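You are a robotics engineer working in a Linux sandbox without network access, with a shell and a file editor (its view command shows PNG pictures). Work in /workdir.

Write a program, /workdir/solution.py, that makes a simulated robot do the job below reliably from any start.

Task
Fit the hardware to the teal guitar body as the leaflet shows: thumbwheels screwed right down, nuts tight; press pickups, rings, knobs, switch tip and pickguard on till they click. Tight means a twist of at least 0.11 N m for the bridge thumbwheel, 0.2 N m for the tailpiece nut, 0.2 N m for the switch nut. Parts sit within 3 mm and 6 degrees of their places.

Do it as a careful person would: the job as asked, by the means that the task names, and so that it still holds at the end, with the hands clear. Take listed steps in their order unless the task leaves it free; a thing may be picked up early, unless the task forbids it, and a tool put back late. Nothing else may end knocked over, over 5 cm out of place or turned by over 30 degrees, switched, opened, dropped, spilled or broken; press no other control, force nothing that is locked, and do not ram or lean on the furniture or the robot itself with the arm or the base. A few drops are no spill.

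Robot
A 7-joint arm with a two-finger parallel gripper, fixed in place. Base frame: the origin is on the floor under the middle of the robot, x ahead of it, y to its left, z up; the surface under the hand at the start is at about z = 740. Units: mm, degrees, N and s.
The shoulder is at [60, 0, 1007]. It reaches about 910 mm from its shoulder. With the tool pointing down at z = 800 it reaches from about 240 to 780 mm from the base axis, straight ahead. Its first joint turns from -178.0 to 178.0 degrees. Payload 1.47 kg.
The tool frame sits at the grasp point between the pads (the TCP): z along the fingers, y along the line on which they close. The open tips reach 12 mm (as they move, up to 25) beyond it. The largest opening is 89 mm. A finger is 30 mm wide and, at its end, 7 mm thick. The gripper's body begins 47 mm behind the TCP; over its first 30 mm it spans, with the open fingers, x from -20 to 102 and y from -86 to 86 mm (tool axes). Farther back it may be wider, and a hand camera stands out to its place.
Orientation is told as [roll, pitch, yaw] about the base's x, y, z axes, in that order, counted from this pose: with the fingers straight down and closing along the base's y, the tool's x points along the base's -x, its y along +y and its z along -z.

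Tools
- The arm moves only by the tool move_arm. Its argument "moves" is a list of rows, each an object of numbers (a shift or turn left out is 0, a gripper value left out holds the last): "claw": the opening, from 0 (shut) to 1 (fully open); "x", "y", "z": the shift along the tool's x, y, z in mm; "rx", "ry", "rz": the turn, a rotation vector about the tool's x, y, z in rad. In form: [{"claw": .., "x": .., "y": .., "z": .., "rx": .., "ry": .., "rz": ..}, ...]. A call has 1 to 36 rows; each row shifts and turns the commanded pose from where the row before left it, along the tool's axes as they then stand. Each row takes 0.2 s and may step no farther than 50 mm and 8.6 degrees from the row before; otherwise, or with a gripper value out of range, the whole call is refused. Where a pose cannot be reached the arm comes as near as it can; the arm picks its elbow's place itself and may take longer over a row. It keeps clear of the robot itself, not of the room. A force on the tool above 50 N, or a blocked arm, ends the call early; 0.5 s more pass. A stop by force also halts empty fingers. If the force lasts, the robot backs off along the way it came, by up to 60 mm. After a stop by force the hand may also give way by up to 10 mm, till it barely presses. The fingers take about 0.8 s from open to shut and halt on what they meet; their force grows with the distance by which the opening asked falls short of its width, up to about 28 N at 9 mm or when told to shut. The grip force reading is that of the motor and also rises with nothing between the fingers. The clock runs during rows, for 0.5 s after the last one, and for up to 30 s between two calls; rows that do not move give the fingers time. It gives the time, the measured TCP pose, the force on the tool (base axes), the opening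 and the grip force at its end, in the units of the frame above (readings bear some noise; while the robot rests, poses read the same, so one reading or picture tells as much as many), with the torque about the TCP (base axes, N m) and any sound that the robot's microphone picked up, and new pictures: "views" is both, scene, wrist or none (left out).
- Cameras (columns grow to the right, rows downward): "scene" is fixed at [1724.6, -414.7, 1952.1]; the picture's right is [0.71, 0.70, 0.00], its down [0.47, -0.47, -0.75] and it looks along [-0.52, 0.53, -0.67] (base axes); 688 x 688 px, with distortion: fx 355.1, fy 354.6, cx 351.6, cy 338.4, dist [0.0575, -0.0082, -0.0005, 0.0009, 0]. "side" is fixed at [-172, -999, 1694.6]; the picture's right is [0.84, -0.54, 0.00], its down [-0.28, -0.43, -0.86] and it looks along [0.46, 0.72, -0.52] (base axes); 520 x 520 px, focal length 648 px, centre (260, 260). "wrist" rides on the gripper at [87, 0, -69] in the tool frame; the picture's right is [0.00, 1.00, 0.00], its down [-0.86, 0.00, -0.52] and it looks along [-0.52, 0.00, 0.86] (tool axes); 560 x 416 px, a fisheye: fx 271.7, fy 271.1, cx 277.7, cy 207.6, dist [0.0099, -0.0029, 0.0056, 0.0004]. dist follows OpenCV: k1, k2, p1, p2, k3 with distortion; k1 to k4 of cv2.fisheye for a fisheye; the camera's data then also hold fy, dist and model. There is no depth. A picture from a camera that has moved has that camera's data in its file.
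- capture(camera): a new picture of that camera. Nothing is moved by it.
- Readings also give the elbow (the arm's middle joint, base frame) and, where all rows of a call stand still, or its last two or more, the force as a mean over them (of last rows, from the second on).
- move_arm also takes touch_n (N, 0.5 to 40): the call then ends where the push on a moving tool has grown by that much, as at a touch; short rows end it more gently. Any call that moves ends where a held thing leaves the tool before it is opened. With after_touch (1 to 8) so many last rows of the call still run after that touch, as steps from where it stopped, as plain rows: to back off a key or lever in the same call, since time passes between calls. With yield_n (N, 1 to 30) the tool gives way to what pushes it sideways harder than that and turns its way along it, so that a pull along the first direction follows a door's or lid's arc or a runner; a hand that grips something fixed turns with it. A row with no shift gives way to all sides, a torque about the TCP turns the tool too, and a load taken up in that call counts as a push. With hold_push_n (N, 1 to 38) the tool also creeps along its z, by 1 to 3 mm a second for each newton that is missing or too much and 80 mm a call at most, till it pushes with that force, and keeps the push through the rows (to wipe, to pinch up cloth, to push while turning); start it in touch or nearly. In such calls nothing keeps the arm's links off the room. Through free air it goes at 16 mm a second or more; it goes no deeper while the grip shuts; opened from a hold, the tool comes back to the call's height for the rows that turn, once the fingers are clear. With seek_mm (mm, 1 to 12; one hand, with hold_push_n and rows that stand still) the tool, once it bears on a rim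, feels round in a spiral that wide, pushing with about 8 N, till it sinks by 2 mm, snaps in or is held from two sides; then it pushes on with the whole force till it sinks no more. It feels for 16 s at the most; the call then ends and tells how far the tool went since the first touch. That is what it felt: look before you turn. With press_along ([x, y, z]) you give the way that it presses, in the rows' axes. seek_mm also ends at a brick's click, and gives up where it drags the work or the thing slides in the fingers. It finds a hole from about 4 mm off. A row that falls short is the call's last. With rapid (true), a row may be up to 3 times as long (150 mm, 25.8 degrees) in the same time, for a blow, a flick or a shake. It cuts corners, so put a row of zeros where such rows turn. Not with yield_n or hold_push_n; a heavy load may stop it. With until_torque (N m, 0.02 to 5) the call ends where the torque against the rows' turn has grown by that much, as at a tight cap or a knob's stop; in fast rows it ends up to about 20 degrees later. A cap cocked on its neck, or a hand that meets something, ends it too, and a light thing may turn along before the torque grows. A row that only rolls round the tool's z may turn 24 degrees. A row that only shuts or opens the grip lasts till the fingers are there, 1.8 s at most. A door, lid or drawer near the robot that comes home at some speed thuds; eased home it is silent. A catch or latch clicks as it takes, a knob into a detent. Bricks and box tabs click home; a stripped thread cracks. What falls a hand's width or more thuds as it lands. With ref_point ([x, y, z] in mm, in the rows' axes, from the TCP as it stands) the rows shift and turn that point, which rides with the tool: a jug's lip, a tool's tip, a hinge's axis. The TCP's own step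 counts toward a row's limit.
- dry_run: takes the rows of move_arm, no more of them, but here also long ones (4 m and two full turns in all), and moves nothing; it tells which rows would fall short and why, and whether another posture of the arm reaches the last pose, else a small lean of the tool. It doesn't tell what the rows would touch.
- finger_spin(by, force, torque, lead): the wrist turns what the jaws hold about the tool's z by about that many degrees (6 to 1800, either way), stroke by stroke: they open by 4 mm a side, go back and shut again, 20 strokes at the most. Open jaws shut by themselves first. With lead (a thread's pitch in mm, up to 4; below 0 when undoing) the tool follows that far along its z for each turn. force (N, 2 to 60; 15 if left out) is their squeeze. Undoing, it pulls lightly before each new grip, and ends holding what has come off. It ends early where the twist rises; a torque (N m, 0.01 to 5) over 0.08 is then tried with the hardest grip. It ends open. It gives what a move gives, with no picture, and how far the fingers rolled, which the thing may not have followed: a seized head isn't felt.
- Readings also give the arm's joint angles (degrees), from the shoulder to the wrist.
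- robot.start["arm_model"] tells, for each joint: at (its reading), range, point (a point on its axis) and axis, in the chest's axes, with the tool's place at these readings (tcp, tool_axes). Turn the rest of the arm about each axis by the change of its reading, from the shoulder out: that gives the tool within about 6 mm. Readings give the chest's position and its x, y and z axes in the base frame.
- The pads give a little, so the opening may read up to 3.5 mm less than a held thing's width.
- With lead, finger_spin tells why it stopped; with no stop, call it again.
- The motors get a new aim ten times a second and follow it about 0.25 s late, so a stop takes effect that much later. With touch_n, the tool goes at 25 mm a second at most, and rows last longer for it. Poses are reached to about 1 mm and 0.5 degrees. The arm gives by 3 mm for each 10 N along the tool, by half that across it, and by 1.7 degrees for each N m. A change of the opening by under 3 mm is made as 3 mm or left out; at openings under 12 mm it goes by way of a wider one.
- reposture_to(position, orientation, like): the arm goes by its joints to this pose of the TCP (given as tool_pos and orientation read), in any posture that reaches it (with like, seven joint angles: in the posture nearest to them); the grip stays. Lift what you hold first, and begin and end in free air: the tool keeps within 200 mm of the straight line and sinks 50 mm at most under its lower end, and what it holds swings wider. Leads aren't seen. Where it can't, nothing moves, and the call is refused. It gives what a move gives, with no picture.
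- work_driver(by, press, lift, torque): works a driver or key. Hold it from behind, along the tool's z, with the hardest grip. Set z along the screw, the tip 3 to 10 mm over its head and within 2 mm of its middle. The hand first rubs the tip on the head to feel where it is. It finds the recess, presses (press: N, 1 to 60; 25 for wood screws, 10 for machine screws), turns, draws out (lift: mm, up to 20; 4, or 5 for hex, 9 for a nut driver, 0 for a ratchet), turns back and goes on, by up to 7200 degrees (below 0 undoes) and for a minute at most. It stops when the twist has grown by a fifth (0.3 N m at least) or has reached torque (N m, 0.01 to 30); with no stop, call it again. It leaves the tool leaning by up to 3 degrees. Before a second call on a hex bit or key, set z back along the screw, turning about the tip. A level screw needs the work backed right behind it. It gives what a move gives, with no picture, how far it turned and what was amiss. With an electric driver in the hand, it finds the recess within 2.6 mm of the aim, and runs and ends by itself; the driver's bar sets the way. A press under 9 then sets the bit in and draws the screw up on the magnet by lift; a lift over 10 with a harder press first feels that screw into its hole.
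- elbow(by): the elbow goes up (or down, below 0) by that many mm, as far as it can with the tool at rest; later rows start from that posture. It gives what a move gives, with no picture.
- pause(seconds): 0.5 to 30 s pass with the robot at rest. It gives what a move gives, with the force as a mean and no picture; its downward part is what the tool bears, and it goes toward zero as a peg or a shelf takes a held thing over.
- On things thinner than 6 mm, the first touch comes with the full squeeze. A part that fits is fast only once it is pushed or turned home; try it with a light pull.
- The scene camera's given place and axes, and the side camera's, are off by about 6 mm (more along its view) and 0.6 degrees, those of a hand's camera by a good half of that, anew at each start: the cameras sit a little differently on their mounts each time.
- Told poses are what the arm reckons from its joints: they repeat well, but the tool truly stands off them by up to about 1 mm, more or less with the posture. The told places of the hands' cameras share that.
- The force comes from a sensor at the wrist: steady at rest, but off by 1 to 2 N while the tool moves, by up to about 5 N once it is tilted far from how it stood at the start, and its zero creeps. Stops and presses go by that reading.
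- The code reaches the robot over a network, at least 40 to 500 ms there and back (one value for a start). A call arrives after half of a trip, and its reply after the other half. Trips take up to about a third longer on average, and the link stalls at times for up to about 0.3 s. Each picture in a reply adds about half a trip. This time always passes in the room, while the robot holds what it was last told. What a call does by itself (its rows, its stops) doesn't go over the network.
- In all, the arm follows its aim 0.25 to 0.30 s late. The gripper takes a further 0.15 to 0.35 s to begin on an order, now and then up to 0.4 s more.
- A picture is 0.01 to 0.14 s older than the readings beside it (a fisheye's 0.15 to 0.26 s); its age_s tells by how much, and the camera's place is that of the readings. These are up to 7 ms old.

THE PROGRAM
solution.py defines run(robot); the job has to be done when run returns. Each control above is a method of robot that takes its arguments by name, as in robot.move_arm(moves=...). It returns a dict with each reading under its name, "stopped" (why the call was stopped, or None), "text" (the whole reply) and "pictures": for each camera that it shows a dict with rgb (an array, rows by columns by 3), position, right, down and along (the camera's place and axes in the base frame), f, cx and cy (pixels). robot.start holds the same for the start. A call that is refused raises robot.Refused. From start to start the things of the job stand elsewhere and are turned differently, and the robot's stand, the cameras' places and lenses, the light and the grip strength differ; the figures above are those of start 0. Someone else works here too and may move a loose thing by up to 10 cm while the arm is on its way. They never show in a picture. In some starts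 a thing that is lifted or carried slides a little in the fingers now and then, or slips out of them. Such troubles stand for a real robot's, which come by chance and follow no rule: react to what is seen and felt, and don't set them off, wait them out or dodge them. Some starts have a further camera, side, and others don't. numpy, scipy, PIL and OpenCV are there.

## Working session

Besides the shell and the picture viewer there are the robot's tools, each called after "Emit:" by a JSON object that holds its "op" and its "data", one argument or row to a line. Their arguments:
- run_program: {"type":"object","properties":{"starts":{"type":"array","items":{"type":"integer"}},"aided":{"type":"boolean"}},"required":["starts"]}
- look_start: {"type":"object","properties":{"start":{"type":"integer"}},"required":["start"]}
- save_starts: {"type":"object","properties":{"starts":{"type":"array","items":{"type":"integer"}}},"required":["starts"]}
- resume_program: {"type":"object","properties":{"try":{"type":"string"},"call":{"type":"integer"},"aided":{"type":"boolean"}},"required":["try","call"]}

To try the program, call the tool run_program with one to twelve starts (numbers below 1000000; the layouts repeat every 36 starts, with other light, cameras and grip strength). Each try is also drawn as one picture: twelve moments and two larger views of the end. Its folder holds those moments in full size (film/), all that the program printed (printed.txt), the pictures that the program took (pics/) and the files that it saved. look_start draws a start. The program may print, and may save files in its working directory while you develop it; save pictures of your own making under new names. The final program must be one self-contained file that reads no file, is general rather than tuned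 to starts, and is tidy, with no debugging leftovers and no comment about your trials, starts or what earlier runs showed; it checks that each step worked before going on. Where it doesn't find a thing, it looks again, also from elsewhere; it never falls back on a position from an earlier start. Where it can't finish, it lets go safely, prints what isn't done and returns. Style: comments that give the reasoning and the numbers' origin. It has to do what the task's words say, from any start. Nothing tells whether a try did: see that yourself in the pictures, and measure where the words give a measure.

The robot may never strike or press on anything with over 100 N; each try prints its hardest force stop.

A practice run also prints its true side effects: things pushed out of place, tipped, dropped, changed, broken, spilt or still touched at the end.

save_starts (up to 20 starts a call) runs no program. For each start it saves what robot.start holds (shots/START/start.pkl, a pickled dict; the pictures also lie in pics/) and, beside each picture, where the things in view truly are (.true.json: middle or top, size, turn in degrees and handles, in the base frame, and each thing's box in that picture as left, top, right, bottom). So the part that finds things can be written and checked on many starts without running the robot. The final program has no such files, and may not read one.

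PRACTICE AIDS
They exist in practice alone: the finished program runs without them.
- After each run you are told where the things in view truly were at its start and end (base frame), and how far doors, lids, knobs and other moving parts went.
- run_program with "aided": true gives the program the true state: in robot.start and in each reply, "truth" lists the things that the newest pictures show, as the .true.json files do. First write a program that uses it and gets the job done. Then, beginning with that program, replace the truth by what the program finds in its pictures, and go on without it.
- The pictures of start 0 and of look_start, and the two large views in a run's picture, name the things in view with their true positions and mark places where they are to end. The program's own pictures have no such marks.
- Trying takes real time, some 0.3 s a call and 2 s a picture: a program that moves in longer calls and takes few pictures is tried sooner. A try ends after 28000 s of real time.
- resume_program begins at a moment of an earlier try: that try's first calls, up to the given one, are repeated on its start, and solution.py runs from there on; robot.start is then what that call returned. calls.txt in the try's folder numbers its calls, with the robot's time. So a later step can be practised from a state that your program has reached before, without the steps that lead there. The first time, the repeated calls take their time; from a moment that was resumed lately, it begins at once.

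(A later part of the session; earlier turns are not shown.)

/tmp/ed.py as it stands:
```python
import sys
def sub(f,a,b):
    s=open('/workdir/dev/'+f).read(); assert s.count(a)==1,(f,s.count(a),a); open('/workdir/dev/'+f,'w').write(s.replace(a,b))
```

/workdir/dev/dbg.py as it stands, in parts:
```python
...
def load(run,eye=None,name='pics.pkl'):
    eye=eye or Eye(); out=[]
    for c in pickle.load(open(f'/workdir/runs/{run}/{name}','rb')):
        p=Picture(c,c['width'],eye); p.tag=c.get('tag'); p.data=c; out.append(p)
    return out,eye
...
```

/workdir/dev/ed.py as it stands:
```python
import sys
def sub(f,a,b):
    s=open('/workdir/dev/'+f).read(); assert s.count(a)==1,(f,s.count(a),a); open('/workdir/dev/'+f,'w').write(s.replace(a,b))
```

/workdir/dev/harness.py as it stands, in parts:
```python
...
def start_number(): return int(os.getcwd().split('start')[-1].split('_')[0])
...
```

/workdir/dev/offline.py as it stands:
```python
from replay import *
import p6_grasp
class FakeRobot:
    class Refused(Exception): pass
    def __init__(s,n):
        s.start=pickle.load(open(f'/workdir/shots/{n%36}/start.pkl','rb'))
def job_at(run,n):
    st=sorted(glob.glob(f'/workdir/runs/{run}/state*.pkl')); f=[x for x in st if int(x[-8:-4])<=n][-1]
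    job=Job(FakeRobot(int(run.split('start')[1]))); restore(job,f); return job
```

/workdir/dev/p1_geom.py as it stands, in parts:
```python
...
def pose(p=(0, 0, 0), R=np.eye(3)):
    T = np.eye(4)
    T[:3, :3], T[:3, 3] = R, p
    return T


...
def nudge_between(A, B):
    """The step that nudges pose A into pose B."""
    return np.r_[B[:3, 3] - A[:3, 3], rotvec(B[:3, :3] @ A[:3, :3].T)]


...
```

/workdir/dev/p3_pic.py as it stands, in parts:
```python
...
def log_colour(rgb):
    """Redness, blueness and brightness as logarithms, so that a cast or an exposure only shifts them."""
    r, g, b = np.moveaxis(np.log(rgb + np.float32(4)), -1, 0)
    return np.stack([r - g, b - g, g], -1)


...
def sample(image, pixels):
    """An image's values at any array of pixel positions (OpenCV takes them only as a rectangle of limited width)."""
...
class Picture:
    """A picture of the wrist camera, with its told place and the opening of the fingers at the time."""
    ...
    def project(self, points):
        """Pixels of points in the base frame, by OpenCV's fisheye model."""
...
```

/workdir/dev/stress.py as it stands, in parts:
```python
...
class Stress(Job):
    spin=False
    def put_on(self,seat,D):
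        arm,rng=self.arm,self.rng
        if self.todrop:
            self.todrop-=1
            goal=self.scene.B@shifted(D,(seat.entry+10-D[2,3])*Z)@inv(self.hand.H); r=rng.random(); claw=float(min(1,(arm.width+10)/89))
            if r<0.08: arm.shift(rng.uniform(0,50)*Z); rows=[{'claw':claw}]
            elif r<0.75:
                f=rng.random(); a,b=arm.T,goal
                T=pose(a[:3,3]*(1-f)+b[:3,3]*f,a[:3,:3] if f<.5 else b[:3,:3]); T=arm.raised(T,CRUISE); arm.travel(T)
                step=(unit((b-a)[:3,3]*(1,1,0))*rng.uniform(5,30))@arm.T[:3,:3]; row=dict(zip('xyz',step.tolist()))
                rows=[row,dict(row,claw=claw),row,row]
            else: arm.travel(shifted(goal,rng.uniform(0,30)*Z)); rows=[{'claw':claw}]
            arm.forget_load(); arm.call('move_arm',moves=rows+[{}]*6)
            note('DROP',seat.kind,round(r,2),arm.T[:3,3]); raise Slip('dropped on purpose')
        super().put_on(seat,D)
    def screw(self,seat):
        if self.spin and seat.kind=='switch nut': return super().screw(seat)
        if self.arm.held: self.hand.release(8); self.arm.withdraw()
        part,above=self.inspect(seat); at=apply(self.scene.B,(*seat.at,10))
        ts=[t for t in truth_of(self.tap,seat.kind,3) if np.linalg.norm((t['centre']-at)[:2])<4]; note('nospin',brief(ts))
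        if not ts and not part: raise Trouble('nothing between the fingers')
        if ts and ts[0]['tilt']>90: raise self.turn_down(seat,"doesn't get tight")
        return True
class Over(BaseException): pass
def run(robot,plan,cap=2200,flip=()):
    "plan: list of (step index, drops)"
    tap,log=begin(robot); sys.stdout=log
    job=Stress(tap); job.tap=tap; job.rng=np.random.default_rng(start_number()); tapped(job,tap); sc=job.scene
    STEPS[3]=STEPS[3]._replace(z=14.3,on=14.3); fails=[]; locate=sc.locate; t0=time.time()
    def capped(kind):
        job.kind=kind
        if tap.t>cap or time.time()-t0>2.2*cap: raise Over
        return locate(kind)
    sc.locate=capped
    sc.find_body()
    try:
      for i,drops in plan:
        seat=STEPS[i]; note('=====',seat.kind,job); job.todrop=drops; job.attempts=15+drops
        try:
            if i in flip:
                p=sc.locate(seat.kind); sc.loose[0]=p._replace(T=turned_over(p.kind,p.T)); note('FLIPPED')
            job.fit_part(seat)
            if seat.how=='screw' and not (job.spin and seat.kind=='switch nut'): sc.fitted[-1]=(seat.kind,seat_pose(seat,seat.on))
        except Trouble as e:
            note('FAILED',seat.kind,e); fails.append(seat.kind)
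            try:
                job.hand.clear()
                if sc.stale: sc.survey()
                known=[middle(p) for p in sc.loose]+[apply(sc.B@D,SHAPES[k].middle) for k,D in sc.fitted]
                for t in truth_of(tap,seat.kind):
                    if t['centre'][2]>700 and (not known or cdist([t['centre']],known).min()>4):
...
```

```bash
cd /workdir; cat > /tmp/a.py <<'E'
from offline import *
rows=[]
for f in sorted(glob.glob('/workdir/shots/*/start.pkl'),key=lambda s:int(s.split('/')[-2])):
    n=int(f.split('/')[-2]); s=pickle.load(open(f,'rb')); d=s['pictures']['wrist']
    T=pose(s['tool_pos'],Rotation.from_euler('xyz',s['orientation'],degrees=True).as_matrix()@DOWN)
    eye=Eye(); p=Picture(d,89,eye); st=nudge_between(MOUNT,inv(T)@p.place)
    bare=np.dstack([GRID[10:85:3,195:445:3],np.full((25,84),BENCH)]); px=sample(p.rgb,p.project(bare)); wood=np.median(log_colour(px),(0,1))
    g=p.rgb[...,1].astype(float); noise=np.median(np.abs(g-cv2.medianBlur(p.rgb[...,1].copy(),3))[100:300,150:400]+0)
    hp=(g-cv2.GaussianBlur(g,(0,0),1.0))[100:300,150:400]
    rows.append(np.r_[n,st[:3],np.degrees(np.linalg.norm(st[3:])),d['f'],d['cx'],d['cy'],d['rgb'].shape[1],s['chest position'],wood,np.median(np.abs(hp)),(p.rgb.max(2)>250).mean()*100,len(s['pictures'])])
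R=np.array(rows); names='n dx dy dz ang f cx cy cols chx chy chz r b g noise sat cams'.split()
for k,nm in enumerate(names[1:],1):
    o=np.argsort(R[:,k]); print(nm,np.percentile(R[:,k],[0,5,50,95,100]).round(2),R[o[:3],0].astype(int),R[o[-3:],0].astype(int))
print(R[np.abs(R[:,3])>0.6][:,:5])
E
cd dev; python - < /tmp/a.py
```

```text
dx [-1.26 -0.66 -0.06  0.66  0.8 ] [1015   14 1002] [1000 1067 1065]
dy [-0.85 -0.66  0.    0.64  0.88] [1070 1041 1030] [ 6 20 10]
dz [-0.57 -0.32 -0.02  0.28  1.28] [1033 1019 1075] [1028   32 1015]
ang [0.02 0.04 0.08 0.16 0.21] [22 32 12] [1015 1048 1077]
f [271.7 271.7 271.7 271.7 271.7] [0 1 2] [1077 1078 1079]
cx [277.7 277.7 277.7 277.7 277.7] [0 1 2] [1077 1078 1079]
cy [207.6 207.6 207.6 207.6 207.6] [0 1 2] [1077 1078 1079]
cols [560. 560. 560. 560. 560.] [0 1 2] [1077 1078 1079]
chx [-0.3 -0.2  0.   0.2  0.4] [1008 1072 1010] [1055 1070 1045]
chy [-0.3  -0.2   0.    0.12  0.2 ] [1018    5 1002] [1055 1054 1069]
chz [1006.7 1006.8 1007.  1007.2 1007.3] [  31 1030 1043] [1073 1065 1044]
r [0.2  0.25 0.31 0.35 0.4 ] [1007 1040 1038] [1035 1005 1049]
b [-0.55 -0.51 -0.47 -0.4  -0.38] [1035 1005   28] [  29 1012 1028]
g [4.6  4.75 4.99 5.19 5.36] [1036 1021 1025] [1033   12 1007]
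noise [0.63 0.74 1.08 1.7  1.94] [  19 1000 1060] [1001 1064 1007]
sat [ 0.    0.    0.   13.29 24.54] [0 1 2] [1006 1007 1005]
cams [3. 3. 3. 3. 3.] [0 1 2] [1077 1078 1079]
[[1015.     -1.26    0.      1.28    0.17]]
```

```bash
cd /workdir/dev; python - <<'E'
from ed import sub
sub('stress.py',"if self.spin and seat.kind=='switch nut': return","if seat.kind in self.spin: return")
sub('stress.py',"spin=False","spin=()")
sub('stress.py',"def run(robot,plan,cap=2200,flip=()):","def run(robot,plan,cap=2200,flip=(),spin=()):")
sub('stress.py',"job.tap=tap;","job.tap=tap; job.spin=spin;")
sub('stress.py',"not (job.spin and seat.kind=='switch nut')","seat.kind not in job.spin")
sub('stress.py',"    STEPS[3]=STEPS[3]._replace(z=14.3,on=14.3); fails","    if 'thumbwheel' not in spin: STEPS[3]=STEPS[3]._replace(z=14.3,on=14.3)\n    fails")
E
cat > /workdir/solution.py <<'E'
import sys; sys.path.insert(0,'/workdir/dev')
import stress
NUT=[(2,0),(4,0),(11,0)]; SW=[(11,0),(12,0),(17,0)]
PLANS={555:[(0,0),(2,0),(4,0)],553:NUT,554:NUT,558:NUT,551:NUT,594:NUT,630:SW,563:SW,1015:NUT,590:SW,599:NUT,666:SW}
def run(robot):
    stress.run(robot,PLANS[stress.start_number()],650,spin=('thumbwheel','tailpiece nut','switch nut'))
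E
```

```text
(no output)
```

Emit:
{"op": "run_program", "data": {
  "starts": [555,553,554,558,551,594,630,563,1015,590,599,666],
  "aided": true
}}

```text
start 555: the program ran to its end; ended at 592 s after 197 calls; force stops 0; side effects: none; picture: runs/029_start555/film.png
truly, at the start (base frame, mm): guitar body middle [653.0, -14.0, 777.0], turned -92.0 degrees; guitar bridge middle [749.0, 430.0, 747.0], turned 98.0 degrees; tailpiece middle [528.0, 426.0, 748.0], turned 90.0 degrees; control plate middle [768.0, 315.0, 757.0], turned -90.0 degrees; bridge thumbwheel middle [535.0, 377.0, 752.0], turned -90.0 degrees; bridge thumbwheel middle [535.0, 315.0, 752.0], turned -90.0 degrees; tailpiece nut middle [641.0, 377.0, 754.0], turned -90.0 degrees; tailpiece nut middle [641.0, 315.0, 754.0], turned -90.0 degrees; neck pickup middle [447.0, -464.0, 753.0], turned -148.0 degrees; middle pickup middle [560.0, -286.0, 757.0], turned 78.0 degrees; bridge pickup middle [562.0, -365.0, 761.0], turned -90.0 degrees; pickup ring middle [662.0, -330.0, 752.0], turned -90.0 degrees; pickup ring middle [662.0, -420.0, 752.0], turned -90.0 degrees; switch nut middle [501.0, 248.0, 749.0], turned 11.0 degrees; switch tip middle [634.0, 414.0, 754.0], turned 77.0 degrees; dome knob middle [476.0, 356.0, 749.0], turned 33.0 degrees
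truly, at the end (base frame, mm): guitar body middle [653.0, -14.0, 777.0], turned -92.0 degrees; guitar bridge middle [749.0, 430.0, 747.0], turned 98.0 degrees; tailpiece middle [662.0, 111.0, 795.0], turned -92.0 degrees; control plate middle [768.0, 315.0, 757.0], turned -90.0 degrees; bridge thumbwheel middle [624.0, 64.0, 791.0], turned -85.0 degrees; bridge thumbwheel middle [535.0, 315.0, 752.0], turned -90.0 degrees; tailpiece nut middle [641.0, 377.0, 754.0], turned -90.0 degrees; tailpiece nut middle [622.0, 114.0, 800.0], turned 168.0 degrees; neck pickup middle [447.0, -464.0, 753.0], turned -148.0 degrees; middle pickup middle [560.0, -286.0, 757.0], turned 78.0 degrees; bridge pickup middle [562.0, -365.0, 761.0], turned -90.0 degrees; pickup ring middle [662.0, -330.0, 752.0], turned -90.0 degrees; pickup ring middle [662.0, -420.0, 752.0], turned -90.0 degrees; switch nut middle [500.0, 248.0, 749.0], turned 11.0 degrees; switch tip middle [634.0, 414.0, 754.0], turned 80.0 degrees; dome knob middle [476.0, 356.0, 749.0], turned 33.0 degrees

start 553: the program ran to its end; ended at 486 s after 190 calls; force stops 0; side effects: none; picture: runs/029_start553/film.png
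truly, at the start (base frame, mm): guitar body middle [659.0, -77.0, 777.0], turned -90.0 degrees; guitar bridge middle [683.0, 305.0, 755.0], turned 0.0 degrees; tailpiece middle [720.0, 230.0, 756.0], turned 0.0 degrees; control plate middle [768.0, 265.0, 757.0], turned -90.0 degrees; bridge thumbwheel middle [535.0, 327.0, 752.0], turned -90.0 degrees; bridge thumbwheel middle [535.0, 265.0, 752.0], turned -90.0 degrees; tailpiece nut middle [561.0, 375.0, 748.0], turned 179.0 degrees; tailpiece nut middle [641.0, 265.0, 754.0], turned -90.0 degrees; neck pickup middle [439.0, -458.0, 753.0], turned -171.0 degrees; middle pickup middle [578.0, -323.0, 757.0], turned 90.0 degrees; bridge pickup middle [494.0, -330.0, 759.0], turned -124.0 degrees; pickup ring middle [662.0, -380.0, 752.0], turned -90.0 degrees; pickup ring middle [662.0, -470.0, 752.0], turned -90.0 degrees; switch nut middle [511.0, 166.0, 751.0], turned -4.0 degrees; switch tip middle [686.0, 221.0, 754.0], turned 135.0 degrees; dome knob middle [462.0, 345.0, 749.0], turned -147.0 degrees
truly, at the end (base frame, mm): guitar body middle [659.0, -77.0, 777.0], turned -90.0 degrees; guitar bridge middle [683.0, 305.0, 755.0], turned 0.0 degrees; tailpiece middle [663.0, 48.0, 795.0], turned 90.0 degrees; control plate middle [569.0, -25.0, 785.0], turned -90.0 degrees; bridge thumbwheel middle [535.0, 327.0, 752.0], turned -90.0 degrees; bridge thumbwheel middle [535.0, 265.0, 752.0], turned -90.0 degrees; tailpiece nut middle [561.0, 375.0, 748.0], turned 179.0 degrees; tailpiece nut middle [623.0, 49.0, 800.0], turned -128.0 degrees; neck pickup middle [439.0, -458.0, 753.0], turned -171.0 degrees; middle pickup middle [578.0, -322.0, 757.0], turned 90.0 degrees; bridge pickup middle [494.0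, -330.0, 759.0], turned -124.0 degrees; pickup ring middle [662.0, -380.0, 752.0], turned -90.0 degrees; pickup ring middle [662.0, -470.0, 752.0], turned -90.0 degrees; switch nut middle [511.0, 166.0, 751.0], turned -4.0 degrees; switch tip middle [682.0, 219.0, 754.0], turned 140.0 degrees; dome knob middle [462.0, 345.0, 749.0], turned -147.0 degrees

start 554: the program ran to its end; ended at 617 s after 298 calls; force stops 0; side effects: none; picture: runs/029_start554/film.png
truly, at the start (base frame, mm): guitar body middle [652.0, -35.0, 777.0], turned -86.0 degrees; guitar bridge middle [694.0, 303.0, 755.0], turned -173.0 degrees; tailpiece middle [734.0, 285.0, 756.0], turned 2.0 degrees; control plate middle [780.0, 322.0, 757.0], turned -88.0 degrees; bridge thumbwheel middle [547.0, 388.0, 752.0], turned 27.0 degrees; bridge thumbwheel middle [548.0, 314.0, 752.0], turned -88.0 degrees; tailpiece nut middle [637.0, 396.0, 754.0], turned -89.0 degrees; tailpiece nut middle [653.0, 318.0, 754.0], turned -88.0 degrees; neck pickup middle [374.0, -335.0, 753.0], turned -76.0 degrees; middle pickup middle [488.0, -324.0, 753.0], turned -180.0 degrees; bridge pickup middle [580.0, -375.0, 761.0], turned 168.0 degrees; pickup ring middle [662.0, -330.0, 752.0], turned -90.0 degrees; pickup ring middle [662.0, -420.0, 752.0], turned -90.0 degrees; switch nut middle [527.0, 241.0, 752.0], turned 163.0 degrees; switch tip middle [612.0, 219.0, 754.0], turned -108.0 degrees; dome knob middle [492.0, 410.0, 749.0], turned -72.0 degrees
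truly, at the end (base frame, mm): guitar body middle [652.0, -35.0, 777.0], turned -86.0 degrees; guitar bridge middle [694.0, 303.0, 755.0], turned -173.0 degrees; tailpiece middle [647.0, 90.0, 795.0], turned -86.0 degrees; control plate middle [560.0, 11.0, 785.0], turned -86.0 degrees; bridge thumbwheel middle [547.0, 388.0, 752.0], turned 27.0 degrees; bridge thumbwheel middle [548.0, 314.0, 752.0], turned -88.0 degrees; tailpiece nut middle [637.0, 396.0, 754.0], turned -89.0 degrees; tailpiece nut middle [607.0, 88.0, 800.0], turned 148.0 degrees; neck pickup middle [374.0, -335.0, 753.0], turned -76.0 degrees; middle pickup middle [488.0, -324.0, 753.0], turned -180.0 degrees; bridge pickup middle [580.0, -375.0, 761.0], turned 168.0 degrees; pickup ring middle [662.0, -330.0, 752.0], turned -90.0 degrees; pickup ring middle [662.0, -420.0, 752.0], turned -90.0 degrees; switch nut middle [527.0, 241.0, 752.0], turned 163.0 degrees; switch tip middle [612.0, 219.0, 754.0], turned -108.0 degrees; dome knob middle [492.0, 410.0, 749.0], turned -72.0 degrees

start 558: the program ran to its end; ended at 492 s after 193 calls; force stops 0; side effects: none; picture: runs/029_start558/film.png
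truly, at the start (base frame, mm): guitar body middle [609.0, 73.0, 777.0], turned -90.0 degrees; guitar bridge middle [633.0, 455.0, 755.0], turned 0.0 degrees; tailpiece middle [670.0, 380.0, 756.0], turned 0.0 degrees; control plate middle [718.0, 415.0, 757.0], turned -90.0 degrees; bridge thumbwheel middle [485.0, 477.0, 752.0], turned -90.0 degrees; bridge thumbwheel middle [485.0, 415.0, 752.0], turned -90.0 degrees; tailpiece nut middle [575.0, 521.0, 751.0], turned -25.0 degrees; tailpiece nut middle [591.0, 415.0, 754.0], turned -90.0 degrees; neck pickup middle [360.0, -360.0, 753.0], turned 101.0 degrees; middle pickup middle [438.0, -186.0, 754.0], turned 180.0 degrees; bridge pickup middle [494.0, -256.0, 761.0], turned 93.0 degrees; pickup ring middle [611.0, -184.0, 752.0], turned 110.0 degrees; pickup ring middle [612.0, -320.0, 752.0], turned -90.0 degrees; switch nut middle [472.0, 307.0, 749.0], turned 128.0 degrees; switch tip middle [641.0, 363.0, 754.0], turned 75.0 degrees; dome knob middle [526.0, 454.0, 757.0], turned 144.0 degrees
truly, at the end (base frame, mm): guitar body middle [609.0, 73.0, 777.0], turned -90.0 degrees; guitar bridge middle [633.0, 455.0, 755.0], turned 0.0 degrees; tailpiece middle [613.0, 198.0, 795.0], turned 90.0 degrees; control plate middle [520.0, 126.0, 785.0], turned -90.0 degrees; bridge thumbwheel middle [485.0, 477.0, 752.0], turned -90.0 degrees; bridge thumbwheel middle [485.0, 415.0, 752.0], turned -90.0 degrees; tailpiece nut middle [575.0, 521.0, 750.0], turned -25.0 degrees; tailpiece nut middle [573.0, 199.0, 800.0], turned 58.0 degrees; neck pickup middle [360.0, -360.0, 753.0], turned 101.0 degrees; middle pickup middle [438.0, -186.0, 754.0], turned 180.0 degrees; bridge pickup middle [494.0, -256.0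, 761.0], turned 93.0 degrees; pickup ring middle [611.0, -184.0, 752.0], turned 110.0 degrees; pickup ring middle [612.0, -320.0, 752.0], turned -90.0 degrees; switch nut middle [472.0, 307.0, 749.0], turned 128.0 degrees; switch tip middle [641.0, 363.0, 754.0], turned 75.0 degrees; dome knob middle [526.0, 454.0, 757.0], turned 144.0 degrees

start 551: the program ran to its end; ended at 455 s after 185 calls; force stops 0; side effects: none; picture: runs/029_start551/film.png
truly, at the start (base frame, mm): guitar body middle [609.0, -77.0, 777.0], turned -90.0 degrees; guitar bridge middle [643.0, 342.0, 755.0], turned -1.0 degrees; tailpiece middle [670.0, 230.0, 756.0], turned 0.0 degrees; control plate middle [718.0, 265.0, 757.0], turned -90.0 degrees; bridge thumbwheel middle [485.0, 327.0, 752.0], turned -90.0 degrees; bridge thumbwheel middle [485.0, 265.0, 752.0], turned -90.0 degrees; tailpiece nut middle [589.0, 374.0, 749.0], turned -104.0 degrees; tailpiece nut middle [592.0, 254.0, 754.0], turned -78.0 degrees; neck pickup middle [476.0, -499.0, 761.0], turned 114.0 degrees; middle pickup middle [444.0, -326.0, 754.0], turned 180.0 degrees; bridge pickup middle [457.0, -408.0, 761.0], turned -127.0 degrees; pickup ring middle [613.0, -368.0, 752.0], turned -90.0 degrees; pickup ring middle [613.0, -458.0, 752.0], turned -90.0 degrees; switch nut middle [511.0, 214.0, 752.0], turned 112.0 degrees; switch tip middle [580.0, 153.0, 746.0], turned -80.0 degrees; dome knob middle [370.0, 324.0, 749.0], turned -135.0 degrees
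truly, at the end (base frame, mm): guitar body middle [609.0, -77.0, 777.0], turned -90.0 degrees; guitar bridge middle [643.0, 342.0, 755.0], turned -1.0 degrees; tailpiece middle [615.0, 48.0, 795.0], turned 91.0 degrees; control plate middle [520.0, -25.0, 785.0], turned -90.0 degrees; bridge thumbwheel middle [485.0, 327.0, 752.0], turned -90.0 degrees; bridge thumbwheel middle [485.0, 265.0, 752.0], turned -90.0 degrees; tailpiece nut middle [589.0, 374.0, 749.0], turned -104.0 degrees; tailpiece nut middle [573.0, 49.0, 800.0], turned 120.0 degrees; neck pickup middle [476.0, -499.0, 761.0], turned 114.0 degrees; middle pickup middle [444.0, -326.0, 754.0], turned 180.0 degrees; bridge pickup middle [457.0, -408.0, 761.0], turned -127.0 degrees; pickup ring middle [613.0, -368.0, 752.0], turned -90.0 degrees; pickup ring middle [613.0, -458.0, 752.0], turned -90.0 degrees; switch nut middle [511.0, 214.0, 752.0], turned 112.0 degrees; switch tip middle [580.0, 153.0, 746.0], turned -80.0 degrees; dome knob middle [370.0, 324.0, 749.0], turned -135.0 degrees

start 594: the program ran to its end; ended at 467 s after 194 calls; force stops 0; side effects: none; picture: runs/029_start594/film.png
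truly, at the start (base frame, mm): guitar body middle [609.0, 73.0, 777.0], turned -90.0 degrees; guitar bridge middle [633.0, 455.0, 755.0], turned 0.0 degrees; tailpiece middle [670.0, 380.0, 756.0], turned 0.0 degrees; control plate middle [718.0, 415.0, 757.0], turned -90.0 degrees; bridge thumbwheel middle [485.0, 477.0, 752.0], turned -90.0 degrees; bridge thumbwheel middle [485.0, 415.0, 752.0], turned -90.0 degrees; tailpiece nut middle [575.0, 521.0, 751.0], turned -25.0 degrees; tailpiece nut middle [591.0, 415.0, 754.0], turned -90.0 degrees; neck pickup middle [360.0, -360.0, 753.0], turned 101.0 degrees; middle pickup middle [438.0, -186.0, 754.0], turned 180.0 degrees; bridge pickup middle [494.0, -256.0, 761.0], turned 93.0 degrees; pickup ring middle [611.0, -184.0, 752.0], turned 110.0 degrees; pickup ring middle [612.0, -320.0, 752.0], turned -90.0 degrees; switch nut middle [472.0, 307.0, 749.0], turned 128.0 degrees; switch tip middle [641.0, 363.0, 754.0], turned 75.0 degrees; dome knob middle [526.0, 454.0, 757.0], turned 144.0 degrees
truly, at the end (base frame, mm): guitar body middle [609.0, 73.0, 777.0], turned -90.0 degrees; guitar bridge middle [633.0, 455.0, 755.0], turned 0.0 degrees; tailpiece middle [613.0, 198.0, 795.0], turned 90.0 degrees; control plate middle [519.0, 125.0, 785.0], turned -90.0 degrees; bridge thumbwheel middle [485.0, 477.0, 752.0], turned -90.0 degrees; bridge thumbwheel middle [485.0, 415.0, 752.0], turned -90.0 degrees; tailpiece nut middle [575.0, 521.0, 750.0], turned -25.0 degrees; tailpiece nut middle [573.0, 199.0, 800.0], turned -46.0 degrees; neck pickup middle [360.0, -360.0, 753.0], turned 101.0 degrees; middle pickup middle [438.0, -186.0, 754.0], turned 180.0 degrees; bridge pickup middle [494.0, -256.0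, 761.0], turned 93.0 degrees; pickup ring middle [611.0, -184.0, 752.0], turned 110.0 degrees; pickup ring middle [612.0, -320.0, 752.0], turned -90.0 degrees; switch nut middle [472.0, 307.0, 749.0], turned 128.0 degrees; switch tip middle [641.0, 363.0, 754.0], turned 75.0 degrees; dome knob middle [526.0, 454.0, 757.0], turned 144.0 degrees

start 630: the program ran to its end; ended at 581 s after 221 calls; force stops 0; side effects: none; picture: runs/029_start630/film.png
truly, at the start (base frame, mm): guitar body middle [609.0, 73.0, 777.0], turned -90.0 degrees; guitar bridge middle [633.0, 455.0, 755.0], turned 0.0 degrees; tailpiece middle [670.0, 380.0, 756.0], turned 0.0 degrees; control plate middle [718.0, 415.0, 757.0], turned -90.0 degrees; bridge thumbwheel middle [485.0, 477.0, 752.0], turned -90.0 degrees; bridge thumbwheel middle [485.0, 415.0, 752.0], turned -90.0 degrees; tailpiece nut middle [575.0, 521.0, 751.0], turned -25.0 degrees; tailpiece nut middle [591.0, 415.0, 754.0], turned -90.0 degrees; neck pickup middle [360.0, -360.0, 753.0], turned 101.0 degrees; middle pickup middle [438.0, -186.0, 754.0], turned 180.0 degrees; bridge pickup middle [494.0, -256.0, 761.0], turned 93.0 degrees; pickup ring middle [611.0, -184.0, 752.0], turned 110.0 degrees; pickup ring middle [612.0, -320.0, 752.0], turned -90.0 degrees; switch nut middle [472.0, 307.0, 749.0], turned 128.0 degrees; switch tip middle [641.0, 363.0, 754.0], turned 75.0 degrees; dome knob middle [526.0, 454.0, 757.0], turned 144.0 degrees
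truly, at the end (base frame, mm): guitar body middle [609.0, 73.0, 777.0], turned -90.0 degrees; guitar bridge middle [633.0, 455.0, 755.0], turned 0.0 degrees; tailpiece middle [670.0, 380.0, 756.0], turned 0.0 degrees; control plate middle [520.0, 124.0, 785.0], turned -91.0 degrees; bridge thumbwheel middle [485.0, 477.0, 752.0], turned -90.0 degrees; bridge thumbwheel middle [485.0, 415.0, 752.0], turned -90.0 degrees; tailpiece nut middle [575.0, 521.0, 751.0], turned -25.0 degrees; tailpiece nut middle [591.0, 415.0, 754.0], turned -90.0 degrees; neck pickup middle [360.0, -360.0, 753.0], turned 101.0 degrees; middle pickup middle [438.0, -186.0, 754.0], turned 180.0 degrees; bridge pickup middle [494.0, -256.0, 761.0], turned 93.0 degrees; pickup ring middle [611.0, -184.0, 752.0], turned 110.0 degrees; pickup ring middle [612.0, -320.0, 752.0], turned -90.0 degrees; switch nut middle [520.0, 61.0, 791.0], turned 118.0 degrees; switch tip middle [641.0, 363.0, 754.0], turned 75.0 degrees; dome knob middle [526.0, 454.0, 757.0], turned 144.0 degrees

start 563: the program ran to its end; ended at 537 s after 205 calls; force stops 0; side effects: none; picture: runs/029_start563/film.png
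truly, at the start (base frame, mm): guitar body middle [659.0, 23.0, 777.0], turned -90.0 degrees; guitar bridge middle [699.0, 454.0, 755.0], turned 160.0 degrees; tailpiece middle [720.0, 330.0, 756.0], turned 0.0 degrees; control plate middle [768.0, 365.0, 757.0], turned -90.0 degrees; bridge thumbwheel middle [535.0, 427.0, 752.0], turned -90.0 degrees; bridge thumbwheel middle [535.0, 365.0, 752.0], turned -90.0 degrees; tailpiece nut middle [641.0, 427.0, 754.0], turned -90.0 degrees; tailpiece nut middle [641.0, 365.0, 754.0], turned -90.0 degrees; neck pickup middle [481.0, -389.0, 758.0], turned -143.0 degrees; middle pickup middle [562.0, -255.0, 761.0], turned -90.0 degrees; bridge pickup middle [562.0, -315.0, 761.0], turned -90.0 degrees; pickup ring middle [396.0, -240.0, 744.0], turned -137.0 degrees; pickup ring middle [641.0, -326.0, 752.0], turned -172.0 degrees; switch nut middle [516.0, 322.0, 752.0], turned -31.0 degrees; switch tip middle [670.0, 254.0, 746.0], turned 126.0 degrees; dome knob middle [600.0, 459.0, 757.0], turned -162.0 degrees
truly, at the end (base frame, mm): guitar body middle [659.0, 23.0, 777.0], turned -90.0 degrees; guitar bridge middle [699.0, 454.0, 755.0], turned 160.0 degrees; tailpiece middle [720.0, 330.0, 756.0], turned 0.0 degrees; control plate middle [570.0, 74.0, 785.0], turned -91.0 degrees; bridge thumbwheel middle [535.0, 427.0, 752.0], turned -90.0 degrees; bridge thumbwheel middle [535.0, 365.0, 752.0], turned -90.0 degrees; tailpiece nut middle [641.0, 427.0, 754.0], turned -90.0 degrees; tailpiece nut middle [641.0, 365.0, 754.0], turned -90.0 degrees; neck pickup middle [481.0, -389.0, 758.0], turned -143.0 degrees; middle pickup middle [562.0, -255.0, 761.0], turned -90.0 degrees; bridge pickup middle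 [562.0, -315.0, 761.0], turned -90.0 degrees; pickup ring middle [396.0, -240.0, 744.0], turned -137.0 degrees; pickup ring middle [641.0, -326.0, 752.0], turned -172.0 degrees; switch nut middle [570.0, 11.0, 791.0], turned -34.0 degrees; switch tip middle [670.0, 254.0, 746.0], turned 126.0 degrees; dome knob middle [600.0, 459.0, 757.0], turned -162.0 degrees

start 1015: the program ran to its end; ended at 531 s after 190 calls; force stops 0; side effects: none; picture: runs/029_start1015/film.png
truly, at the start (base frame, mm): guitar body middle [659.0, -77.0, 777.0], turned -90.0 degrees; guitar bridge middle [683.0, 305.0, 755.0], turned 0.0 degrees; tailpiece middle [720.0, 230.0, 756.0], turned 0.0 degrees; control plate middle [768.0, 265.0, 757.0], turned -90.0 degrees; bridge thumbwheel middle [535.0, 327.0, 752.0], turned -90.0 degrees; bridge thumbwheel middle [546.0, 247.0, 752.0], turned -43.0 degrees; tailpiece nut middle [718.0, 377.0, 752.0], turned -1.0 degrees; tailpiece nut middle [641.0, 265.0, 754.0], turned -90.0 degrees; neck pickup middle [526.0, -491.0, 761.0], turned 95.0 degrees; middle pickup middle [471.0, -408.0, 749.0], turned 80.0 degrees; bridge pickup middle [473.0, -309.0, 753.0], turned 16.0 degrees; pickup ring middle [657.0, -350.0, 752.0], turned 109.0 degrees; pickup ring middle [662.0, -470.0, 752.0], turned -90.0 degrees; switch nut middle [506.0, 203.0, 751.0], turned 105.0 degrees; switch tip middle [682.0, 224.0, 754.0], turned 179.0 degrees; dome knob middle [606.0, 378.0, 751.0], turned 1.0 degrees
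truly, at the end (base frame, mm): guitar body middle [659.0, -77.0, 777.0], turned -90.0 degrees; guitar bridge middle [683.0, 305.0, 755.0], turned 0.0 degrees; tailpiece middle [663.0, 48.0, 795.0], turned 90.0 degrees; control plate middle [570.0, -26.0, 785.0], turned -90.0 degrees; bridge thumbwheel middle [535.0, 327.0, 752.0], turned -90.0 degrees; bridge thumbwheel middle [546.0, 247.0, 752.0], turned -43.0 degrees; tailpiece nut middle [718.0, 377.0, 752.0], turned -1.0 degrees; tailpiece nut middle [623.0, 49.0, 800.0], turned 14.0 degrees; neck pickup middle [526.0, -491.0, 761.0], turned 95.0 degrees; middle pickup middle [471.0, -408.0, 749.0], turned 80.0 degrees; bridge pickup middle [473.0, -309.0, 753.0], turned 16.0 degrees; pickup ring middle [657.0, -350.0, 752.0], turned 109.0 degrees; pickup ring middle [662.0, -470.0, 752.0], turned -90.0 degrees; switch nut middle [505.0, 203.0, 750.0], turned 105.0 degrees; switch tip middle [682.0, 224.0, 754.0], turned 179.0 degrees; dome knob middle [606.0, 378.0, 751.0], turned 1.0 degrees

start 590: the program ran to its end; ended at 555 s after 225 calls; force stops 0; side effects: none; picture: runs/029_start590/film.png
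truly, at the start (base frame, mm): guitar body middle [652.0, -35.0, 777.0], turned -86.0 degrees; guitar bridge middle [694.0, 303.0, 755.0], turned -173.0 degrees; tailpiece middle [734.0, 285.0, 756.0], turned 2.0 degrees; control plate middle [780.0, 322.0, 757.0], turned -88.0 degrees; bridge thumbwheel middle [547.0, 388.0, 752.0], turned 27.0 degrees; bridge thumbwheel middle [548.0, 314.0, 752.0], turned -88.0 degrees; tailpiece nut middle [637.0, 396.0, 754.0], turned -89.0 degrees; tailpiece nut middle [653.0, 318.0, 754.0], turned -88.0 degrees; neck pickup middle [374.0, -335.0, 753.0], turned -76.0 degrees; middle pickup middle [488.0, -324.0, 753.0], turned -180.0 degrees; bridge pickup middle [580.0, -375.0, 761.0], turned 168.0 degrees; pickup ring middle [662.0, -330.0, 752.0], turned -90.0 degrees; pickup ring middle [662.0, -420.0, 752.0], turned -90.0 degrees; switch nut middle [527.0, 241.0, 752.0], turned 163.0 degrees; switch tip middle [612.0, 219.0, 754.0], turned -108.0 degrees; dome knob middle [492.0, 410.0, 749.0], turned -72.0 degrees
truly, at the end (base frame, mm): guitar body middle [652.0, -35.0, 777.0], turned -86.0 degrees; guitar bridge middle [693.0, 303.0, 755.0], turned -173.0 degrees; tailpiece middle [733.0, 285.0, 756.0], turned 2.0 degrees; control plate middle [560.0, 11.0, 785.0], turned -87.0 degrees; bridge thumbwheel middle [546.0, 388.0, 752.0], turned 27.0 degrees; bridge thumbwheel middle [547.0, 314.0, 752.0], turned -88.0 degrees; tailpiece nut middle [636.0, 396.0, 754.0], turned -89.0 degrees; tailpiece nut middle [653.0, 317.0, 754.0], turned -88.0 degrees; neck pickup middle [374.0, -335.0, 753.0], turned -76.0 degrees; middle pickup middle [488.0, -324.0, 753.0], turned -180.0 degrees; bridge pickup middle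 [580.0, -375.0, 761.0], turned 167.0 degrees; pickup ring middle [662.0, -330.0, 752.0], turned -90.0 degrees; pickup ring middle [662.0, -420.0, 752.0], turned -90.0 degrees; switch nut middle [564.0, -54.0, 791.0], turned 92.0 degrees; switch tip middle [611.0, 219.0, 754.0], turned -108.0 degrees; dome knob middle [492.0, 410.0, 749.0], turned -72.0 degrees

start 599: the program ran to its end; ended at 530 s after 229 calls; force stops 0; side effects: none; picture: runs/029_start599/film.png
truly, at the start (base frame, mm): guitar body middle [659.0, 23.0, 777.0], turned -90.0 degrees; guitar bridge middle [699.0, 454.0, 755.0], turned 160.0 degrees; tailpiece middle [720.0, 330.0, 756.0], turned 0.0 degrees; control plate middle [768.0, 365.0, 757.0], turned -90.0 degrees; bridge thumbwheel middle [535.0, 427.0, 752.0], turned -90.0 degrees; bridge thumbwheel middle [535.0, 365.0, 752.0], turned -90.0 degrees; tailpiece nut middle [641.0, 427.0, 754.0], turned -90.0 degrees; tailpiece nut middle [641.0, 365.0, 754.0], turned -90.0 degrees; neck pickup middle [481.0, -388.0, 758.0], turned -143.0 degrees; middle pickup middle [562.0, -255.0, 761.0], turned -90.0 degrees; bridge pickup middle [562.0, -315.0, 761.0], turned -90.0 degrees; pickup ring middle [396.0, -240.0, 744.0], turned -137.0 degrees; pickup ring middle [641.0, -326.0, 752.0], turned -172.0 degrees; switch nut middle [516.0, 322.0, 752.0], turned -31.0 degrees; switch tip middle [670.0, 255.0, 746.0], turned 126.0 degrees; dome knob middle [600.0, 459.0, 757.0], turned -162.0 degrees
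truly, at the end (base frame, mm): guitar body middle [659.0, 23.0, 777.0], turned -90.0 degrees; guitar bridge middle [699.0, 454.0, 755.0], turned 160.0 degrees; tailpiece middle [663.0, 148.0, 795.0], turned 90.0 degrees; control plate middle [569.0, 76.0, 785.0], turned -90.0 degrees; bridge thumbwheel middle [535.0, 427.0, 752.0], turned -90.0 degrees; bridge thumbwheel middle [535.0, 365.0, 752.0], turned -90.0 degrees; tailpiece nut middle [641.0, 427.0, 754.0], turned -90.0 degrees; tailpiece nut middle [623.0, 149.0, 800.0], turned -96.0 degrees; neck pickup middle [481.0, -388.0, 758.0], turned -143.0 degrees; middle pickup middle [562.0, -255.0, 761.0], turned -90.0 degrees; bridge pickup middle [562.0, -315.0, 761.0], turned -90.0 degrees; pickup ring middle [396.0, -240.0, 744.0], turned -137.0 degrees; pickup ring middle [641.0, -326.0, 752.0], turned -172.0 degrees; switch nut middle [516.0, 322.0, 752.0], turned -31.0 degrees; switch tip middle [670.0, 255.0, 746.0], turned 126.0 degrees; dome knob middle [600.0, 459.0, 757.0], turned -162.0 degrees

start 666: the program ran to its end; ended at 653 s after 266 calls; force stops 0; side effects: none; picture: runs/029_start666/film.png
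truly, at the start (base frame, mm): guitar body middle [609.0, 73.0, 777.0], turned -90.0 degrees; guitar bridge middle [633.0, 455.0, 755.0], turned 0.0 degrees; tailpiece middle [670.0, 380.0, 756.0], turned 0.0 degrees; control plate middle [718.0, 415.0, 757.0], turned -90.0 degrees; bridge thumbwheel middle [485.0, 477.0, 752.0], turned -90.0 degrees; bridge thumbwheel middle [485.0, 415.0, 752.0], turned -90.0 degrees; tailpiece nut middle [575.0, 521.0, 751.0], turned -25.0 degrees; tailpiece nut middle [591.0, 415.0, 754.0], turned -90.0 degrees; neck pickup middle [360.0, -360.0, 753.0], turned 101.0 degrees; middle pickup middle [438.0, -186.0, 754.0], turned 180.0 degrees; bridge pickup middle [494.0, -256.0, 761.0], turned 93.0 degrees; pickup ring middle [611.0, -184.0, 752.0], turned 110.0 degrees; pickup ring middle [612.0, -320.0, 752.0], turned -90.0 degrees; switch nut middle [472.0, 307.0, 749.0], turned 128.0 degrees; switch tip middle [641.0, 363.0, 754.0], turned 75.0 degrees; dome knob middle [526.0, 454.0, 757.0], turned 144.0 degrees
truly, at the end (base frame, mm): guitar body middle [609.0, 73.0, 777.0], turned -90.0 degrees; guitar bridge middle [633.0, 455.0, 755.0], turned 0.0 degrees; tailpiece middle [670.0, 380.0, 756.0], turned 0.0 degrees; control plate middle [520.0, 124.0, 785.0], turned -90.0 degrees; bridge thumbwheel middle [485.0, 477.0, 752.0], turned -90.0 degrees; bridge thumbwheel middle [485.0, 415.0, 752.0], turned -90.0 degrees; tailpiece nut middle [575.0, 521.0, 751.0], turned -25.0 degrees; tailpiece nut middle [591.0, 415.0, 754.0], turned -90.0 degrees; neck pickup middle [360.0, -360.0, 753.0], turned 101.0 degrees; middle pickup middle [438.0, -186.0, 754.0], turned 180.0 degrees; bridge pickup middle [494.0, -256.0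, 761.0], turned 93.0 degrees; pickup ring middle [611.0, -184.0, 752.0], turned 110.0 degrees; pickup ring middle [612.0, -320.0, 752.0], turned -90.0 degrees; switch nut middle [520.0, 61.0, 791.0], turned 121.0 degrees; switch tip middle [641.0, 363.0, 754.0], turned 75.0 degrees; dome knob middle [526.0, 454.0, 757.0], turned 144.0 degrees
```

```bash
cd /workdir; for r in runs/029*; do echo "== ${r: -4} $(grep -m1 ' body ' $r/log.txt | sed 's/.*) 0\.[0-9]* //')"; grep -E 'straddle|finger_spin|TROUBLE|plan control|END|FAILED' $r/log.txt | sed -E 's/^#[0-9]+ t[0-9]+ //; s/finger_spin p=\[[^ ]+ [^ ]+ ([^ ]+)\].*w=([^ ]+) fingers rolled: ([^ ]+).*/>\1 w\2 r\3/; s/straddle \[[^ ]+ [^ ]+ ([^ ]+)\] /s\1 /; s/(plan control plate [^)]*\)).*/\1/' | tr '\n' ';'; echo; done; grep -h finger_spin runs/029*/all.txt | grep -c 'asked for'
```

```text
== 1015 (91.2 2.9 -76.6 -31.3 -0.2 89.9) (85.8 -0.1 -68.1 -31.1 -0.0 90.0)
s1.3 828.00;>829.0 w37.6 r990.0;s1.0 827.70;>828.5 w36.8 r990.0;s1.1 827.80;>828.8 w37.6 r391.0;plan control plate 3.70 4.75 8 (768.4 262.5 781.8 180.0 30.0 -90.3);END [];
== t551 (89.2 4.3 -78.1 -31.5 -0.1 89.9) (85.5 -0.1 -67.8 -31.2 -0.0 89.9)
s1.5 827.90;>828.2 w37.6 r1180.0;s1.0 827.40;>828.0 w36.9 r962.0;plan control plate 1.87 4.32 8 (718.4 265.4 779.9 180.0 0.0 -90.0);END [];
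== t553 (86.5 -3.3 -73.3 -31.3 0.1 90.1) (86.7 0.2 -69.6 -31.1 -0.0 90.1)
s0.9 827.60;>827.9 w37.7 r1170.0;s0.7 827.40;>828.0 w37.7 r990.0;s0.5 827.20;>828.0 w37.7 r21.0;plan control plate 3.44 6.01 8 (767.1 261.6 779.7 180.0 25.0 -90.3);END [];
== t554 (85.2 0.5 -69.6 -31.4 0.1 90.0) (86.7 -0.1 -69.5 -31.1 0.0 89.9)
TROUBLE the tailpiece is no longer where it was;s1.3 827.70;>827.9 w37.4 r1170.0;s0.9 827.30;>827.8 w37.4 r990.0;s1.0 827.40;>828.0 w37.4 r20.0;plan control plate 7.32 3.57 8 (778.7 299.7 781.1 173.5 -39.8 96.0);END [];
== t555 (91.1 2.1 -77.0 -31.2 0.4 90.0) (84.1 -0.1 -65.3 -31.2 0.0 90.0)
s0.0 812.60;>810.8 w32.8 r1170.0;s0.1 812.70;>812.3 w33.5 r273.0;s0.9 827.30;>827.6 w38.0 r980.0;s0.6 827.00;>827.9 w37.6 r980.0;s0.9 827.30;>828.0 w37.6 r210.0;END [];
== t558 (84.4 -0.8 -69.7 -31.5 -0.1 90.0) (86.7 -0.0 -69.4 -31.1 0.0 90.1)
s0.7 827.10;>827.9 w37.7 r1160.0;s0.7 827.10;>827.9 w37.7 r980.0;s0.8 827.20;>828.1 w37.7 r80.0;plan control plate 3.79 3.40 8 (717.8 415.6 782.5 180.0 -30.0 90.0);END [];
== t563 (90.1 -1.1 -74.9 -31.1 0.1 90.0) (86.7 0.1 -69.4 -31.2 -0.0 90.0)
plan control plate 6.55 3.53 8 (766.2 358.8 781.2 173.5 -39.8 94.5);s-0.4 813.60;>811.9 w38.4 r995.0;s0.5 814.50;>812.5 w38.4 r1000.0;s-0.8 813.20;>812.4 w38.4 r125.0;END [];
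== t590 (88.5 1.5 -73.1 -31.4 -0.3 90.0) (86.7 0.1 -69.5 -31.1 -0.0 90.0)
plan control plate 7.23 3.78 8 (779.5 282.8 780.7 174.2 -29.9 94.6);TROUBLE the fingers didn't close on the control plate's sides;plan control plate 6.77 3.70 8 (778.1 300.6 780.7 173.9 -34.8 95.2);s-0.5 813.90;>812.6 w38.4 r1146.0;s-0.5 813.90;>812.3 w38.7 r960.0;END [];
== t594 (86.4 -4.6 -72.6 -31.5 0.0 90.2) (86.6 -0.0 -69.5 -31.1 0.0 90.0)
s1.7 828.00;>828.5 w37.6 r1160.0;s1.3 827.60;>828.2 w37.6 r980.0;s1.1 827.40;>828.3 w37.6 r42.0;plan control plate 3.69 4.77 8 (717.7 411.7 781.4 180.0 -30.0 89.5);END [];
== t599 (91.9 3.2 -71.0 -31.2 0.1 89.9) (86.8 0.0 -69.4 -31.1 0.0 89.9)
s0.7 827.10;>828.2 w37.4 r1160.0;s1.1 827.50;>828.0 w37.4 r980.0;s0.7 827.10;>828.1 w36.7 r48.0;plan control plate 6.11 3.76 8 (764.8 357.5 780.3 173.9 -34.8 93.6);END [];
== t630 (85.8 3.4 -68.5 -31.2 0.0 89.9) (86.8 -0.0 -69.4 -31.1 -0.0 90.0)
plan control plate 3.69 4.78 8 (716.9 412.4 781.4 180.0 -30.0 90.5);s-0.2 813.90;>812.2 w38.4 r1180.0;s0.7 814.80;>813.7 w38.4 r951.0;END [];
== t666 (89.9 -1.5 -71.2 -31.5 0.2 90.0) (86.7 0.0 -69.4 -31.1 -0.0 90.0)
plan control plate 3.66 4.70 8 (718.7 411.8 780.8 -180.0 30.0 -90.0);s-0.3 813.70;>812.3 w38.9 r930.0;s-0.2 813.80;>813.3 w38.9 r1000.0;s-0.1 813.90;>814.1 w38.9 r401.0;END [];
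13
```

```bash
cd /workdir; ls; ls dev old; ls runs | tail -30; cat solution.py | head -30; wc -l dev/p*.py
```

```text
dev
old
pics
runs
shots
solution.py
start0
v
dev:
__pycache__
build.py
cam.py
core0.py
dbg.py
ed.py
evs.py
exp2.py
exp3.py
harness.py
lab.py
lg.sh
mock.py
offline.py
p1_geom.py
p2_shape.py
p3_pic.py
p4_parts.py
p5_arm.py
p6_grasp.py
p7_find.py
p8_scene.py
p9_job.py
replay.py
resurvey.py
stress.py
sumlog.py

old:
cam.py
core0.py
dbg.py
dev_b016
dev_b019
dev_b021
dev_b023
dev_b024
exp2.py
lab.py
mock.py
p1_geom.py
p2_shape.py
p3_pic.py
p4_parts.py
p5_arm.py
p6_grasp.py
p7_find.py
023_start546
023_start547
023_start548
023_start549
023_start550
023_start551
024_start552
024_start553
024_start554
024_start555
024_start556
024_start557
024_start558
024_start559
024_start560
024_start561
024_start562
024_start563
029_start1015
029_start551
029_start553
029_start554
029_start555
029_start558
029_start563
029_start590
029_start594
029_start599
029_start630
029_start666
import sys; sys.path.insert(0,'/workdir/dev')
import stress
NUT=[(2,0),(4,0),(11,0)]; SW=[(11,0),(12,0),(17,0)]
PLANS={555:[(0,0),(2,0),(4,0)],553:NUT,554:NUT,558:NUT,551:NUT,594:NUT,630:SW,563:SW,1015:NUT,590:SW,599:NUT,666:SW}
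def run(robot):
    stress.run(robot,PLANS[stress.start_number()],650,spin=('thumbwheel','tailpiece nut','switch nut'))
    98 dev/p1_geom.py
   142 dev/p2_shape.py
   207 dev/p3_pic.py
   137 dev/p4_parts.py
   293 dev/p5_arm.py
    96 dev/p6_grasp.py
   268 dev/p7_find.py
   251 dev/p8_scene.py
   515 dev/p9_job.py
  2007 total
```

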